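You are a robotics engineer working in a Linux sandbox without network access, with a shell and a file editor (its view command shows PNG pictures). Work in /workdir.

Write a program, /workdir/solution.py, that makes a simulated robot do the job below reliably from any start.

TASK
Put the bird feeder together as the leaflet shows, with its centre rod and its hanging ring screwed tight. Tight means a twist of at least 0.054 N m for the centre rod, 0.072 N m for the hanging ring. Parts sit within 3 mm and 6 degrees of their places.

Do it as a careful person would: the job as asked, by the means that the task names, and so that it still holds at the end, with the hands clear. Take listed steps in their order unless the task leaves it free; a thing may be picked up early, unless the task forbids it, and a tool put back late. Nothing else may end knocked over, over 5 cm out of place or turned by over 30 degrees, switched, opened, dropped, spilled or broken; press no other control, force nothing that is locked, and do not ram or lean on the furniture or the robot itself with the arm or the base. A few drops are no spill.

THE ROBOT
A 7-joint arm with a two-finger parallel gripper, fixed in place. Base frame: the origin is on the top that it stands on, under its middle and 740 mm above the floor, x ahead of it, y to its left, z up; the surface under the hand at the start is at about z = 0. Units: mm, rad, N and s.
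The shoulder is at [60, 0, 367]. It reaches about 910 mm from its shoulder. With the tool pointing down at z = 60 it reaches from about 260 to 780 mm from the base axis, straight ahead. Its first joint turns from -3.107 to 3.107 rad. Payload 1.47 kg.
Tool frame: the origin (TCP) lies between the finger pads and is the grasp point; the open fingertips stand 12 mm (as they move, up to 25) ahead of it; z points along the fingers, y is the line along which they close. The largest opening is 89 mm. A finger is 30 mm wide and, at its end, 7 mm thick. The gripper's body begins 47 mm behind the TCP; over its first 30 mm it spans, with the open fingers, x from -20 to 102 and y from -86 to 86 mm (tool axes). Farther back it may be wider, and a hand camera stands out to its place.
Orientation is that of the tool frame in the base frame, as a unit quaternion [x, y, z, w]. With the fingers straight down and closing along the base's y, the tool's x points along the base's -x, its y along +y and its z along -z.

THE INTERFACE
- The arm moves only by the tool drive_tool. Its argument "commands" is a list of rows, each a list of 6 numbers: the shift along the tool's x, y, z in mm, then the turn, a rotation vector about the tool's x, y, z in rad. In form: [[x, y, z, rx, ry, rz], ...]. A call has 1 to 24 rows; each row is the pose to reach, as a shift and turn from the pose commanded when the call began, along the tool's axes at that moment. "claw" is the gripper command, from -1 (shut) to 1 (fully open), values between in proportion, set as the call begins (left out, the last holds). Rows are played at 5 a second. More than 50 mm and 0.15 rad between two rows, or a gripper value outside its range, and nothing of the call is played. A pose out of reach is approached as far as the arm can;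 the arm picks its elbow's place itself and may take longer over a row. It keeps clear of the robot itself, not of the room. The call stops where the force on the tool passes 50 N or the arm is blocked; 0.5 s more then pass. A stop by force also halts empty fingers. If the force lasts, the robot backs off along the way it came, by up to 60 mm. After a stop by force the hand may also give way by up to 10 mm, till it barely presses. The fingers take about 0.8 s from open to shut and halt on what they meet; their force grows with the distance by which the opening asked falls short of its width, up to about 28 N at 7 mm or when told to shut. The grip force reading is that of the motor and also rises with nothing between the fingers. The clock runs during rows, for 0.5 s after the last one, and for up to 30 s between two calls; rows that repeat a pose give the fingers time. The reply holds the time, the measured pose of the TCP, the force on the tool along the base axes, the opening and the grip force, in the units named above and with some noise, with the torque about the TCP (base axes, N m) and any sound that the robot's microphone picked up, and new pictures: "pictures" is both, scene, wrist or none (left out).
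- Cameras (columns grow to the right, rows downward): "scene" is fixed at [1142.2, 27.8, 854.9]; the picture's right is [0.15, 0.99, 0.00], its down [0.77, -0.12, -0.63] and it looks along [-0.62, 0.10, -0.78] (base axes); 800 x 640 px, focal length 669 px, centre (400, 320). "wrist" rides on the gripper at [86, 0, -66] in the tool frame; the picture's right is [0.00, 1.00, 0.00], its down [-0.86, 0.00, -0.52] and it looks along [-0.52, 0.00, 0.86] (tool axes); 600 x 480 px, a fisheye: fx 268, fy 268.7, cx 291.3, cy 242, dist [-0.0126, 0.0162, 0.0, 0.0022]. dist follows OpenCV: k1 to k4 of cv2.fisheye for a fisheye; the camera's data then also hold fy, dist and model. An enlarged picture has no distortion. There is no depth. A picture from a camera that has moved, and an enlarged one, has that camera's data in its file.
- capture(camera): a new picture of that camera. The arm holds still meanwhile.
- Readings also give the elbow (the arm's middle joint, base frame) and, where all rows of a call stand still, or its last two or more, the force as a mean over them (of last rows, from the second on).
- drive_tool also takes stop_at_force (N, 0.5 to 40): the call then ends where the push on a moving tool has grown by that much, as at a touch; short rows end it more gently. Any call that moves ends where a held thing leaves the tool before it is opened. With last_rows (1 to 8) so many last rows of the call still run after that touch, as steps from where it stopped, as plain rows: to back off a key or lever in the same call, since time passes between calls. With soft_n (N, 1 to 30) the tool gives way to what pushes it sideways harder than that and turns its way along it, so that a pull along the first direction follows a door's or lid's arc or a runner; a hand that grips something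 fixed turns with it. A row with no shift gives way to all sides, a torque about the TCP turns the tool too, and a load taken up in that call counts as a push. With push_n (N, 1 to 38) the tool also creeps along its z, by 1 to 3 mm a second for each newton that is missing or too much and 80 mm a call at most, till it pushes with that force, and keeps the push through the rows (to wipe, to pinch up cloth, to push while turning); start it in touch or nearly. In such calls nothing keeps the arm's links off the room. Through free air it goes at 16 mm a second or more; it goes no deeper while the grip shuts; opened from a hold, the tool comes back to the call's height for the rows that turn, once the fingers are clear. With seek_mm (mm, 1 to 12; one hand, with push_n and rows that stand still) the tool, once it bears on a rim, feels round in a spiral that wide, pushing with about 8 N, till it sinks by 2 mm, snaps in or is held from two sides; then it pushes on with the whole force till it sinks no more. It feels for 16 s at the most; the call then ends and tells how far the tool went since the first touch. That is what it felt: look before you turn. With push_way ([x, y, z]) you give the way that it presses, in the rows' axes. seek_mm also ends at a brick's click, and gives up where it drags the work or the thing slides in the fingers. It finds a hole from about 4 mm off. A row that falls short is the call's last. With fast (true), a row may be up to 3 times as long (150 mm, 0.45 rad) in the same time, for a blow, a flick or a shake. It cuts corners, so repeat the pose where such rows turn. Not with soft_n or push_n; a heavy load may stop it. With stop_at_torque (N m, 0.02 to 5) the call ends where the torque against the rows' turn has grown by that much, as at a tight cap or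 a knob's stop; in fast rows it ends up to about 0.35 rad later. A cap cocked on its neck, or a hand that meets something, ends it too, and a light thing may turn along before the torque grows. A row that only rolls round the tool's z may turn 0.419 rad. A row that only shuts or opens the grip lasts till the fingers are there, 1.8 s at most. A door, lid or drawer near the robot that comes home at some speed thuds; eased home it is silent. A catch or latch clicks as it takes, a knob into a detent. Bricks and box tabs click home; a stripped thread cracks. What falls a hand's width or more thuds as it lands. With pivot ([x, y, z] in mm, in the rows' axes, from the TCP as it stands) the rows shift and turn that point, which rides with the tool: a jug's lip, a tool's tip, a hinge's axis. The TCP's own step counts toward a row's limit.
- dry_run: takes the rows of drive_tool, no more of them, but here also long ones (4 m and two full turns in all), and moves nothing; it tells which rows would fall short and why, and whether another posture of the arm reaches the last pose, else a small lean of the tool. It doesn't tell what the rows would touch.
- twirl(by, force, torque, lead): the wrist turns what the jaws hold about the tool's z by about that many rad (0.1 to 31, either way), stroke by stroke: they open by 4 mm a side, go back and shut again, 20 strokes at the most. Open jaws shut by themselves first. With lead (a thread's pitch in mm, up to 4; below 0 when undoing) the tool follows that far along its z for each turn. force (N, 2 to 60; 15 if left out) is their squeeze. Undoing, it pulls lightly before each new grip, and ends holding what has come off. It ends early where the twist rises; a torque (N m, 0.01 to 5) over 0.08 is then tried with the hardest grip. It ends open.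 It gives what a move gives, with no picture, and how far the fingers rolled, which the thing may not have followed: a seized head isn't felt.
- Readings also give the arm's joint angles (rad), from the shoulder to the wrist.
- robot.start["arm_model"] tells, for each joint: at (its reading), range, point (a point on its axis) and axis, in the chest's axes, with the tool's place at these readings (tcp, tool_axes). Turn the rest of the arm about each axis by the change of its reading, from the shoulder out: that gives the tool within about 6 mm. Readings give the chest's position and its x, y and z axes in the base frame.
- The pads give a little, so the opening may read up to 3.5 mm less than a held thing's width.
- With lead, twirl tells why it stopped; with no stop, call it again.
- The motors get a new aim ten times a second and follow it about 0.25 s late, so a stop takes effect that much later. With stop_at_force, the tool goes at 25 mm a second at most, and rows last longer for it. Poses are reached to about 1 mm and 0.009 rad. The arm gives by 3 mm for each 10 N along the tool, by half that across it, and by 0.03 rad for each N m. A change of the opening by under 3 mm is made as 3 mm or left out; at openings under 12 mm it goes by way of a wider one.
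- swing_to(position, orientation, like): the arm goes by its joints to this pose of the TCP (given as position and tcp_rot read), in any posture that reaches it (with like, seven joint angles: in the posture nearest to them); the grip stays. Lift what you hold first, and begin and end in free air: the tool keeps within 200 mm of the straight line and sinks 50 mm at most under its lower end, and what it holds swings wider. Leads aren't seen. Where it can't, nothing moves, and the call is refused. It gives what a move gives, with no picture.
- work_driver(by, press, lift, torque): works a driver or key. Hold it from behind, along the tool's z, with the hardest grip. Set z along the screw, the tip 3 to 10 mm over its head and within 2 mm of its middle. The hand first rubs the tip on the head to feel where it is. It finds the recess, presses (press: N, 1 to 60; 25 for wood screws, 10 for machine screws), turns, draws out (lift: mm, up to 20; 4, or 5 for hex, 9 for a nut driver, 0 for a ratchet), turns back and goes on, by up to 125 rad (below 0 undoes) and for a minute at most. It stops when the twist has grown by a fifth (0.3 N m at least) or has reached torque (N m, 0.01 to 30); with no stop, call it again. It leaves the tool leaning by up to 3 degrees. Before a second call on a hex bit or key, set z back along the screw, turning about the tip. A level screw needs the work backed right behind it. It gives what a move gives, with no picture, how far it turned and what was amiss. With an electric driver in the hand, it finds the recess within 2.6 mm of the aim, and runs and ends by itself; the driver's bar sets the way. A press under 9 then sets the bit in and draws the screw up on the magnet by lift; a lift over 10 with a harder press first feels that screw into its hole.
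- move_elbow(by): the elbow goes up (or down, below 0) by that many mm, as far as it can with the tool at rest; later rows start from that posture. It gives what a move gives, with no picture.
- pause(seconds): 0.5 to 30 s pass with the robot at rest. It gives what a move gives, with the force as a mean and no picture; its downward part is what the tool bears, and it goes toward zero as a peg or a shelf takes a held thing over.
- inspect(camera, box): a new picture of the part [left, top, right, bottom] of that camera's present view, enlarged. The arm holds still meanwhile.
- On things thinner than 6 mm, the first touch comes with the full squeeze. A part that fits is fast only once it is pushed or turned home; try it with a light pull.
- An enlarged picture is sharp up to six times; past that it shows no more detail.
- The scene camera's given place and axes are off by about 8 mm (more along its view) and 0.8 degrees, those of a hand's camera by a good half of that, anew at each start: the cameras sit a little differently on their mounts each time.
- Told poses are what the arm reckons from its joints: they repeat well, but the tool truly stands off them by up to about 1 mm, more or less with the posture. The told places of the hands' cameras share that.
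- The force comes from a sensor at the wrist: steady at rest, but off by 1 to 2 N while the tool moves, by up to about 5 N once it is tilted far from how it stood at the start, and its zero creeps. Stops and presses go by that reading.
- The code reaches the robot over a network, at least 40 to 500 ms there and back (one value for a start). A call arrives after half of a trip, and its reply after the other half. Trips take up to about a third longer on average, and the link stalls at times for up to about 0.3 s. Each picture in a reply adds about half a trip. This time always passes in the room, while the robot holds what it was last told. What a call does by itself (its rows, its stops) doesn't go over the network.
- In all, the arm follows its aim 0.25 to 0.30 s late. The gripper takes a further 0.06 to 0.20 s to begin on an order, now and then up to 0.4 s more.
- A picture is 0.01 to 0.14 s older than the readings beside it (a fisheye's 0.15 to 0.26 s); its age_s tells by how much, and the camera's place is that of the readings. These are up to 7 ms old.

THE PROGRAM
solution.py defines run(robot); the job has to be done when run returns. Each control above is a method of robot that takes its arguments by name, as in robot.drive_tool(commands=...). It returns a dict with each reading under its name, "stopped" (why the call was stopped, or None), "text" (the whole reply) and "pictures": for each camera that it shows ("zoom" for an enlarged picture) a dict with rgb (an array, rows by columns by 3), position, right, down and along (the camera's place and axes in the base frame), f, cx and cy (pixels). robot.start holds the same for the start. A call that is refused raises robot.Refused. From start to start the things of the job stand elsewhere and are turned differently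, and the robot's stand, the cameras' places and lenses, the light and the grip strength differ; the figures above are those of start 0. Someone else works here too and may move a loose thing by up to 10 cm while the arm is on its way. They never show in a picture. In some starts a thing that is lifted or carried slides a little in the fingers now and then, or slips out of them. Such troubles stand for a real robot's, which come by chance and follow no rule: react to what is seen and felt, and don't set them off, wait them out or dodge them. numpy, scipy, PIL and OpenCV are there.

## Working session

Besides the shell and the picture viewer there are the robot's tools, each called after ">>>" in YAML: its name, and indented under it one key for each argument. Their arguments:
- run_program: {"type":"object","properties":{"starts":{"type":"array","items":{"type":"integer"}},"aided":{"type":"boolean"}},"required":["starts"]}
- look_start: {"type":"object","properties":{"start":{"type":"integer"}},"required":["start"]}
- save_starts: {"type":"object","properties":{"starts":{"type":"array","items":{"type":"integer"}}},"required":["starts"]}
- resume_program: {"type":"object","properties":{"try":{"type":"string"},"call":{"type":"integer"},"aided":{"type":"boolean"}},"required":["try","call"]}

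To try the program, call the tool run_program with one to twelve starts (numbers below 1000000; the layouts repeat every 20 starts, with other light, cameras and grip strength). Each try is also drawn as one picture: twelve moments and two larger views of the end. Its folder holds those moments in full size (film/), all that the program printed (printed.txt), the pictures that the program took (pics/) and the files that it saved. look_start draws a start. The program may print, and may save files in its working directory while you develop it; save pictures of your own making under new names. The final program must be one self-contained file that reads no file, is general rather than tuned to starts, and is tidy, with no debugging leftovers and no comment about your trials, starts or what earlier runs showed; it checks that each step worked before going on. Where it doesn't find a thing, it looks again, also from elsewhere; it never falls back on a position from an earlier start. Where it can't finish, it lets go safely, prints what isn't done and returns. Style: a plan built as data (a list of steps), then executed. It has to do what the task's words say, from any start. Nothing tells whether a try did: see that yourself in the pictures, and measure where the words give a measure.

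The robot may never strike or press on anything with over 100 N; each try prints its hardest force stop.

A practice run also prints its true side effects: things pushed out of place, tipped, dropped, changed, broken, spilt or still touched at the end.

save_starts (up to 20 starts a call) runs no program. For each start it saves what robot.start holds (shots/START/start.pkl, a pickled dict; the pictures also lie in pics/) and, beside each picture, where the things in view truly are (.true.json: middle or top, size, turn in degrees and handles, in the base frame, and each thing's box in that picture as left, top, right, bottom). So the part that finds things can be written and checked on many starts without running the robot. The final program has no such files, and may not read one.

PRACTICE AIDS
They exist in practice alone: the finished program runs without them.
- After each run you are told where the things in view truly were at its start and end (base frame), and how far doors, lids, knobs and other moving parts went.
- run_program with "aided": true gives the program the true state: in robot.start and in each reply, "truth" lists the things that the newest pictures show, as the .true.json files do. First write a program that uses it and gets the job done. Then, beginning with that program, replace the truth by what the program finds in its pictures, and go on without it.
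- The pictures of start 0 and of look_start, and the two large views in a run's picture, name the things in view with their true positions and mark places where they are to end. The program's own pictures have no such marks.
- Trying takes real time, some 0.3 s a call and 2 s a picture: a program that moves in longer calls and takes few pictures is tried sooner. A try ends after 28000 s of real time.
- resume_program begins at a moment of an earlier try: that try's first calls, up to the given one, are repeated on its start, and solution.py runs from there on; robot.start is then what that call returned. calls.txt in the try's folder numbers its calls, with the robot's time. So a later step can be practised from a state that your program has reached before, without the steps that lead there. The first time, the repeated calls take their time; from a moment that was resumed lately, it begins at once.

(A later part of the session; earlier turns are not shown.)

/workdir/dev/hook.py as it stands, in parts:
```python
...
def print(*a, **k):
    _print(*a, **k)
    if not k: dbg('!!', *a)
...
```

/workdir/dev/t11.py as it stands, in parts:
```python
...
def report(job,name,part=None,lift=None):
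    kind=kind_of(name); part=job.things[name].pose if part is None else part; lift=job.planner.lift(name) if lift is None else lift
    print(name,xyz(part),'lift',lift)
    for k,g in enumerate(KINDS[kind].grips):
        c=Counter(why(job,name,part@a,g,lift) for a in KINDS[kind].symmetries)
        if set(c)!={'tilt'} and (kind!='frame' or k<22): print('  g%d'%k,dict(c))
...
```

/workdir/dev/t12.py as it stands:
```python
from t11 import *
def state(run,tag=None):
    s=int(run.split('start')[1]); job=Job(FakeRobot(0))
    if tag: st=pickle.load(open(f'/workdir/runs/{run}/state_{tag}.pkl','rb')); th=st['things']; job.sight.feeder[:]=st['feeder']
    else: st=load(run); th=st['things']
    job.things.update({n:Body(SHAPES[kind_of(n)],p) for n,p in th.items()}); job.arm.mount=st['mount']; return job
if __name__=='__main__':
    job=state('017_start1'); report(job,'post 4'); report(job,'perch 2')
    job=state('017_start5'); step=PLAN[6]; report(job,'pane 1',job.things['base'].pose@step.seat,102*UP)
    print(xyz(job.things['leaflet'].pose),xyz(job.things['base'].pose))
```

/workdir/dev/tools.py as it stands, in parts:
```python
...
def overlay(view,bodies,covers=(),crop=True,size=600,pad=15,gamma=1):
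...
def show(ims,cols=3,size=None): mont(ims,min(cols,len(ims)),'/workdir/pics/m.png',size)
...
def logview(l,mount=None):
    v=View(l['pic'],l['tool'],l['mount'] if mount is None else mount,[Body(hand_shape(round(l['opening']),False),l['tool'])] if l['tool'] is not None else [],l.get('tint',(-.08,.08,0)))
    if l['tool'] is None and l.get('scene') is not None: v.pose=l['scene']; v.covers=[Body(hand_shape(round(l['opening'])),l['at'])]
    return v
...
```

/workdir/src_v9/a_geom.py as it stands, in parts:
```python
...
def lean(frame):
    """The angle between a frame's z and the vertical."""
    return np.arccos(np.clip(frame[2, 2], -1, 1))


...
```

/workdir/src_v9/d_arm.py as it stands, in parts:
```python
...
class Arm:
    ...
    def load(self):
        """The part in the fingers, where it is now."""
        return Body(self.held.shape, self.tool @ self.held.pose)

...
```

```bash
cd /workdir/runs/030_start151; awk '/== washer/{f=1} f' dbg.log | grep -v 'merits\|loose\|follow' | cut -c1-150 | head -60; sed -n '475,490p' calls.log | cut -c1-300
```

```text
#474 p125 !! == washer call 474 real 2042
#474 p125 plan ring final grip 0 [ 689.33 -288.56   47.65  -45.39]
#478 p126 confirm ring 0.99 [0.75 1.08 0.11 0.37]
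#481 p126 gap 5.5 [-1.1 -0.4 -0.2]
#483 p126 !! ring: the part slipped out of the fingers
#489 p128 above ring 0.00 [0. 0. 0.] 0.00 2.0
#489 p128 above ring 0.00 [0. 0. 0.] 0.00 2.0
#489 p128 above ring 0.00 [0. 0. 0.] 0.00 2.0
#489 p128 above ring 0.00 [0. 0. 0.] 0.00 2.0
#489 p128 above ring 0.00 [0. 0. 0.] 0.00 2.0
#489 p128 above ring 0.00 [0. 0. 0.] 0.00 2.0
#489 p128 above ring 0.00 [0. 0. 0.] 0.00 2.0
#489 p128 above ring 0.00 [0. 0. 0.] 0.00 2.0
#489 p128 above ring 0.00 [0. 0. 0.] 0.00 2.0
#489 p128 above ring 0.00 [0. 0. 0.] 0.00 2.0
#489 p128 above ring 0.00 [0. 0. 0.] 0.00 2.0
#489 p128 above ring 0.00 [0. 0. 0.] 0.00 2.0
#489 p128 above ring 0.00 [0. 0. 0.] 0.00 2.0
#489 p128 above ring 0.00 [0. 0. 0.] 0.00 2.0
#489 p128 above ring 0.00 [0. 0. 0.] 0.00 2.0
#489 p128 above ring 0.00 [0. 0. 0.] 0.00 2.0
#489 p128 spot ring 0.67 [ 711.81 -123.02   16.42  113.25  108.39]
#495 p130 above ring 0.00 [0. 0. 0.] 0.00 2.0
#495 p130 above ring 0.00 [0. 0. 0.] 0.00 2.0
#495 p130 above ring 0.00 [0. 0. 0.] 0.00 2.0
#495 p130 above ring 0.00 [0. 0. 0.] 0.00 2.0
#495 p130 above ring 0.00 [0. 0. 0.] 0.00 2.0
#495 p130 above ring 0.00 [0. 0. 0.] 0.00 2.0
#495 p130 above ring 0.00 [0. 0. 0.] 0.00 2.0
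#495 p130 above ring 0.00 [0. 0. 0.] 0.00 2.0
#495 p130 above ring 0.00 [0. 0. 0.] 0.00 2.0
#495 p130 above ring 0.00 [0. 0. 0.] 0.00 2.0
#495 p130 above ring 0.00 [0. 0. 0.] 0.00 2.0
#495 p130 above ring 0.00 [0. 0. 0.] 0.00 2.0
#495 p130 above ring 0.00 [0. 0. 0.] 0.00 2.0
#495 p130 above ring 0.00 [0. 0. 0.] 0.00 2.0
#495 p130 above ring 0.00 [0. 0. 0.] 0.00 2.0
#495 p130 above ring 0.00 [0. 0. 0.] 0.00 2.0
#495 p130 spot ring 0.67 [ 711.81 -123.02   16.42  113.25  108.39]
#501 p132 above ring 0.17 [-0.34 -0.15  0.01] 0.17 6.1
#501 p132 above ring 0.17 [-0.19  0.01  0.04] 0.15 4.9
#501 p132 above ring 0.19 [0.03 0.16 0.08] 0.19 2.1
#501 p132 above ring 0.21 [ 0.14 -0.06  0.11] 0.20 2.0
#501 p132 above ring 0.18 [-0.2   0.    0.07] 0.20 6.3
#501 p132 above ring 0.23 [ 0.14  0.09 -0.13] 0.22 10.1
#501 p132 above ring 0.20 [-0.29 -0.22  0.02] 0.22 1.8
#501 p132 above ring 0.20 [ 0.05 -0.05  0.03] 0.20 2.8
#501 p132 above ring 0.19 [-0.17 -0.09  0.06] 0.18 6.0
#501 p132 above ring 0.18 [ 0.08 -0.23  0.08] 0.20 4.2
#501 p132 above ring 0.14 [ 0.18 -0.22  0.1 ] 0.20 5.1
#501 p132 above ring 0.17 [ 0.06 -0.12  0.18] 0.18 5.1
#501 p132 above ring 0.15 [-0.14 -0.04  0.  ] 0.17 1.8
#501 p132 above ring 0.15 [-0.17  0.04  0.07] 0.18 7.2
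#501 p132 above ring 0.15 [-0.14 -0.15 -0.03] 0.16 5.1
#501 p132 above ring 0.15 [-0.25 -0.06  0.06] 0.16 3.1
#501 p132 spot ring 0.67 [ 711.81 -123.02   16.42  113.25  108.39]
#507 p134 above ring 0.00 [0. 0. 0.] 0.00 2.0
#507 p134 above ring 0.00 [0. 0. 0.] 0.00 2.0
#507 p134 above ring 0.00 [0. 0. 0.] 0.00 2.0
#507 p134 above ring 0.00 [0. 0. 0.] 0.00 2.0
475 drive_tool {'claw': -0.649438202247191} 2 [0. 0. 0. 0. 0. 0.] -> 955.2 [542.2, 89.9, 238.4] f [-0.9, -0.3, -0.3] m [0.05, -0.14, 0.09] gap 15.6 q [ 0.41  0.17 -0.02  2.17 -0.74  0.9   1.99] ['mean force: [-0.97, -0.33, -0.29]'] 4.6s
476 swing_to {'position': [689.3315406829067, -288.5552655227001, 109.64942817633136]} 0  -> 957.9 [689.5, -287.9, 109.3] f [-1.0, -0.2, -0.2] m [0.06, -0.16, 0.02] gap 15.6 q [-0.43  1.07 -0.01  1.03  0.01  1.04  0.36] [] 2.4s
477 drive_tool {} 1 [0. 0. 0. 0. 0. 0.] -> 958.7 [689.3, -288.4, 109.6] f [-0.9, -0.4, -0.2] m [0.08, -0.13, 0.02] gap 15.6 q [-0.43  1.07 -0.01  1.03  0.01  1.04  0.36] ['mean force: [-0.98, -0.35, -0.36]'] 0.9s
478 inspect {'camera': 'wrist', 'box': [238, 184, 344, 290]} pic 126
479 drive_tool {} 1 [-0.16 -1.2  21.83 -0.    0.   -0.01] -> 960.1 [690.2, -287.2, 87.5] f [-1.1, -0.1, -1.0] m [0.05, -0.18, 0.02] gap 15.6 q [-0.42  1.1  -0.01  1.03  0.01  1.01  0.35] [] 1.1s
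480 drive_tool {'stop_at_force': 7} 11 [ 0.02  0.05 39.96 -0.    0.    0.  ] -> 962.9 [690.2, -287.5, 47.7] f [-1.0, -0.3, -0.3] m [0.07, -0.16, 0.02] gap 15.6 q [-0.42  1.19 -0.01  0.99  0.01  0.96  0.35] [] 2.3s
481 drive_tool {'claw': -1.0} 2 [0. 0. 0. 0. 0. 0.] -> 964.3 [690.2, -287.5, 47.6] f [-1.1, -0.4, -0.2] m [0.07, -0.16, 0.02] gap 5.5 q [-0.42  1.19 -0.01  0.99  0.01  0.96  0.35] ['mean force: [-1.06, -0.3, -0.24]'] 2.0s
482 drive_tool {'stop_at_force': 14} 4 [  0.07  -0.06 -14.87   0.    -0.    -0.  ] -> 965.7 [689.9, -287.7, 63.2] f [-1.1, -0.6, -0.8] m [0.1, -0.17, 0.02] gap 5.5 q [-0.42  1.16 -0.01  1.01  0.01  0.98  0.35] [] 2.3s
483 swing_to {'position': [558.4944672461735, 57.425254389631824, 237.48563099420264]} 0  -> 967.4 [671.6, -66.2, 186.9] f [0.7, 7.0, 3.8] m [-0.67, -0.08, 0.01] gap 0.0 q [-0.12  0.62  0.01  1.59  0.01  0.9  -0.19] ['stopped: the held thing left the tool; the commanded pose is now the measured one'
484 swing_to {'position': [695.5803126956105, -35.17207528190955, 290.32783830238054]} 0  -> 969.2 [695.5, -35.0, 290.3] f [-1.1, -0.5, -0.6] m [0.12, -0.19, 0.0] gap 0.0 q [-0.16  0.49  0.06  1.52  0.22  1.   -1.11] [] 2.7s
485 drive_tool {'claw': 1.0} 2 [0. 0. 0. 0. 0. 0.] -> 971.2 [695.5, -35.1, 290.4] f [-1.1, -0.3, -0.5] m [0.09, -0.18, -0.01] gap 88.7 q [-0.17  0.5   0.06  1.52  0.22  1.   -1.11] ['mean force: [-1.07, -0.34, -0.45]'] 1.7s
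486 inspect {'camera': 'wrist', 'box': [154, 92, 424, 362]} pic 127
487 swing_to {'position': [690.2048008019638, -100.04942504849406, 290.32783830238054]} 0  -> 974.6 [690.8, -100.1, 290.3] f [-1.0, -0.4, -0.1] m [0.08, -0.15, 0.05] gap 88.7 q [-0.06  0.5  -0.04  1.51 -0.22  1.    1.12] [] 3.0s
488 drive_tool {'claw': 1.0} 2 [0. 0. 0. 0. 0. 0.] -> 975.6 [690.6, -100.2, 290.2] f [-1.0, -0.2, -0.1] m [0.05, -0.16, 0.05] gap 88.7 q [-0.06  0.5  -0.04  1.51 -0.22  1.    1.11] ['mean force: [-0.98, -0.26, -0.11]'] 0.9s
489 inspect {'camera': 'wrist', 'box': [162, 96, 426, 360]} pic 128
490 drive_tool {} 4 [92.68 17.85 23.55 -0.03  0.    0.13] -> 990.7 [716.4, -193.8, 290.4] f [-1.0, -0.3, -0.2] m [0.06, -0.16, 0.05] gap 88.7 q [-0.16  0.69 -0.09  1.22 -0.17  1.11  1.07] [] 11.8s
```

View /workdir/runs/030_start162/film.png

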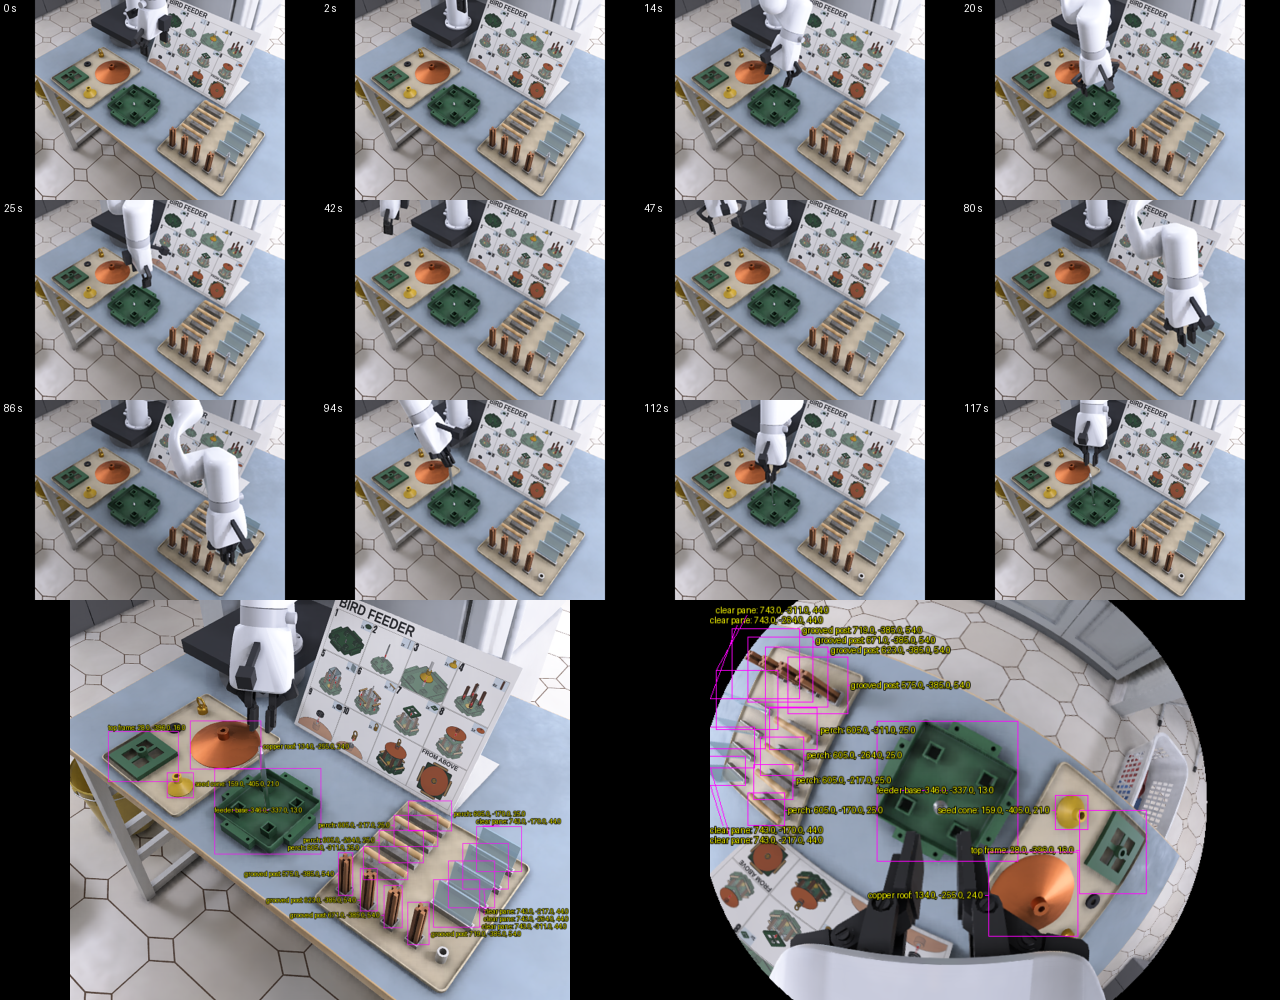

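```bash
cd /workdir/runs; grep -h 'start thread' 02[5689]_*/dbg.log 030*/dbg.log | awk '{print $5}' | sort -n | uniq -c | tr '\n' ';'; echo; for d in 02[5689]_* 030*; do n=$(grep 'start thread' $d/dbg.log | head -1 | sed 's/#//' | awk '{print $1}'); g=$(grep 'plan rod' $d/dbg.log | tail -1 | awk '{print $8}'); [ "$g" != 0 ] && echo $d g$g $(grep 'start thread' $d/dbg.log | head -1 | awk '{print $5}') $(sed -n "$((n-1))p;${n}p;$((n+3))p" $d/calls.log | grep -o ' q \[[^]]*\]'); done; awk '/== washer/{f=1} f' 030_start151/dbg.log | grep 'study\|spot\|!!' | cut -c1-150 | head -40
```

```text
      3 9;      5 10;      1 12;      5 14;    100 15;
025_start45 g3 9 q [ 0.07 0. -0.07 2.61 0.79 0.64 -2.13] q [ 0.19 -0.09 0.06 2.78 1.3 0.18 -1.67] q [-0.01 -0.43 0.12 2.91 0.79 0.38 -1.24]
025_start49 g3 10 q [ 0.06 0. -0.07 2.61 0.76 0.66 -2.17] q [ 0.2 -0.11 0.07 2.8 1.36 0.15 -1.67] q [-0.02 -0.47 0.16 2.94 0.81 0.38 -1.2 ]
026_start62 g3 15 q [-0.94 0.16 -0.05 2.42 0.83 0.58 -1.97] q [-0.37 0.13 -0.31 2.64 0.91 -0.08 -0.69] q [ 1.14 0.53 -1.84 2.69 1.24 0.41 -0.85]
026_start69 g3 12 q [ 0.36 -0.02 0. 2.63 -0.8 0.63 2.13] q [ 0.34 0.22 -0.02 2.27 -0.28 1.03 2.71] q [ 0.36 0.17 -0. 2.15 -0.25 1.21 2.69]
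026_start73 g3 10 q [ 0.08 -0.02 -0.08 2.63 0.76 0.65 -2.17] q [ 0.23 -0.12 0.07 2.82 1.38 0.14 -1.67] q [-0.01 -0.5 0.17 2.96 0.81 0.38 -1.18]
028_start125 g3 9 q [ 0.07 0. -0.08 2.61 0.79 0.64 -2.13] q [ 0.19 -0.09 0.05 2.78 1.31 0.18 -1.68] q [-0.01 -0.43 0.12 2.91 0.79 0.39 -1.25]
029_start145 g3 10 q [ 0.05 0. -0.05 2.61 0.77 0.62 -2.1 ] q [ 0.19 -0.09 0.1 2.79 1.28 0.12 -1.52] q [-0.03 -0.44 0.19 2.92 0.75 0.35 -1.07]
029_start149 g3 10 q [ 0.04 -0. -0.05 2.61 0.76 0.67 -2.17] q [ 0.18 -0.11 0.09 2.8 1.32 0.15 -1.63] q [-0.03 -0.47 0.17 2.93 0.8 0.38 -1.19]
029_start153 g3 10 q [ 0.07 -0.02 -0.07 2.63 0.76 0.66 -2.17] q [ 0.22 -0.13 0.08 2.82 1.36 0.14 -1.65] q [-0.01 -0.5 0.18 2.96 0.81 0.38 -1.18]
030_start162 g3 15 q [-0.95 0.16 -0.05 2.42 0.83 0.59 -1.98] q [ 0.15 0.19 -0.81 2.65 0.78 -0.05 -0.35] q [ 1.27 0.39 -1.94 2.72 0.86 0.24 -0.37]
030_start165 g3 9 q [ 0.06 -0. -0.06 2.62 0.79 0.62 -2.11] q [ 0.19 -0.09 0.07 2.78 1.32 0.17 -1.67] q [-0.01 -0.43 0.14 2.92 0.8 0.37 -1.23]
#474 p125 !! == washer call 474 real 2042
#483 p126 !! ring: the part slipped out of the fingers
#489 p128 spot ring 0.67 [ 711.81 -123.02   16.42  113.25  108.39]
#495 p130 spot ring 0.67 [ 711.81 -123.02   16.42  113.25  108.39]
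#501 p132 spot ring 0.67 [ 711.81 -123.02   16.42  113.25  108.39]
#507 p134 spot ring 0.67 [ 711.81 -123.02   16.42  113.25  108.39]
#516 p137 study ring 0.79 [ 711.56 -122.8    19.24  113.28  107.99] [ 730.94 -115.15   12.47] True
#516 p137 study ring 0.41 [ 742.46 -108.6    10.23  123.61   71.01] [ 725.12 -119.95   17.36] True
#516 p137 study ring 0.79 [ 711.52 -122.81   19.31  113.19  107.66] [ 730.95 -115.15   12.66] True
#516 p137 study ring 0.47 [ 709.57 -104.51   12.73   72.58   94.97] [ 730.28 -111.42   10.84] True
#516 p137 study ring 0.29 [ 718.54 -118.4   -16.    165.27    0.  ] [ 718.54 -118.4     5.91] True
#516 p137 study ring 0.42 [ 742.75 -107.35    9.53  -61.07   94.49] [ 723.86 -118.32    7.82] True
#516 p137 study ring 0.68 [ 711.93 -122.74   19.67  103.88  107.58] [ 731.25 -114.78   13.05] True
#516 p137 study ring 0.85 [ 711.62 -122.96   18.71  119.57  106.69] [ 730.69 -114.19   12.42] True
#516 p137 study ring 0.79 [ 711.56 -122.8    19.24  -66.77  108.05] [ 730.94 -115.16   12.45] True
#516 p137 study ring 0.80 [ 711.57 -122.8    19.3   113.19  108.04] [ 730.95 -115.17   12.51] True
#516 p137 study ring 0.79 [ 711.39 -122.9    19.14  114.82  107.05] [ 730.79 -114.99   12.71] True
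#516 p137 !! ring: no grip is in reach
#522 p139 spot ring 0.58 [ 712.26 -122.32   14.26  118.45  107.25]
#528 p141 spot ring 0.63 [ 711.66 -121.06   14.31  120.29  107.46]
#534 p143 spot ring 0.63 [ 711.66 -121.06   14.31  120.29  107.46]
#540 p145 spot ring 0.63 [ 711.66 -121.06   14.31  120.29  107.46]
#549 p148 study ring 0.86 [ 711.53 -123.03   18.64  119.44  106.25] [ 730.67 -114.28   12.5 ] True
#549 p148 study ring 0.39 [ 743.07 -109.15   10.83  118.11   71.17] [ 725.88 -120.76   17.9 ] True
#549 p148 !! ring: no grip is in reach
#555 p150 spot ring 0.52 [ 719.73 -119.07    4.   -159.39    0.  ]
#561 p152 spot ring 0.52 [ 719.73 -119.07    4.   -159.39    0.  ]
#567 p154 spot ring 0.52 [ 719.73 -119.07    4.   -159.39    0.  ]
#573 p156 spot ring 0.52 [ 719.73 -119.07    4.   -159.39    0.  ]
#577 p157 !! ring: the part is not where it was seen
#583 p159 spot ring 0.49 [ 739.41 -112.05    4.      5.8     0.  ]
#589 p161 spot ring 0.49 [ 739.41 -112.05    4.      5.8     0.  ]
#595 p163 spot ring 0.49 [ 739.41 -112.05    4.      5.8     0.  ]
#601 p165 spot ring 0.49 [ 739.41 -112.05    4.      5.8     0.  ]
#601 p165 !! ring: the part was not found
#607 p167 spot ring 0.81 [ 711.39 -122.62   15.93  120.5   105.86]
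#616 p170 study ring 0.78 [ 711.39 -123.04   19.19  116.71  106.3 ] [ 730.77 -114.84   13.04] True
#616 p170 study ring 0.41 [ 742.83 -108.76   11.92  120.07   73.36] [ 725.45 -120.53   18.19] False
#616 p170 study ring 0.84 [ 711.8  -122.77   18.48  118.68  106.38] [ 731.01 -114.21   12.3 ] True
#616 p170 study ring 0.52 [ 707.83 -111.36   14.36   91.63   96.71] [ 729.59 -111.77   11.8 ] True
```

```bash
cd /workdir/dev; cat > t87.py <<'E'
from t12 import *
run='030_start151'; L=load(run); job=state(run,'washer')
for i,v in enumerate(L['views']):
    if i>125 and 'ring' in v['things'] and lean(v['things']['ring'])>1: last=i; break
print(last); job.things['ring'].pose=L['views'][last+3]['things']['ring']
report(job,'ring')
V=[logview(L['views'][i]) for i in (last,last+1,last+2)]
show([overlay(v,[job.things['ring']],size=500,pad=100) for v in V])
E
timeout 300 python3 t87.py | cut -c1-200
```

```text
135Traceback (most recent call last):
  File "/workdir/dev/t87.py", line 5, in <module>
    print(last); job.things['ring'].pose=L['views'][last+3]['things']['ring']
                                         ~~~~~~~~~~~~~~~~~~~~~~~~~~~~^^^^^^^^
KeyError: 'ring'
```

```bash
cd /workdir; ls; wc -l src/*.py; cat build.sh; cat b
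```

```text
b
build.sh
dev
pics
runs
shots
solution.py
src
src_v2
src_v3
src_v4
src_v5
src_v6
src_v7
src_v8
src_v9
start0
   304 src/a_geom.py
   337 src/b_shapes.py
   378 src/c_vision.py
   330 src/d_arm.py
   373 src/e_sight.py
   152 src/f_planner.py
   327 src/g_job.py
    15 src/z_run.py
  2216 total
#!/bin/bash
# build.sh            -> final program;  build.sh dev [extra.py] -> with development hooks
cd /workdir
if [ "$1" = dev ]; then cat src/*.py dev/hook.py $2 > solution.py; else cat src/*.py | grep -v '^\s*dbg(' > solution.py; fi
python3 -m py_compile solution.py && wc -l solution.py; rm -rf __pycache__
#!/bin/bash
# ./b LAST [resume state]
cd /workdir; printf 'LAST = "%s"\nRESUME = "%s"\n' "$1" "${2:+/workdir/runs/$2}" > /tmp/cfg.py; ./build.sh dev "dev/x1.py /tmp/cfg.py"
```

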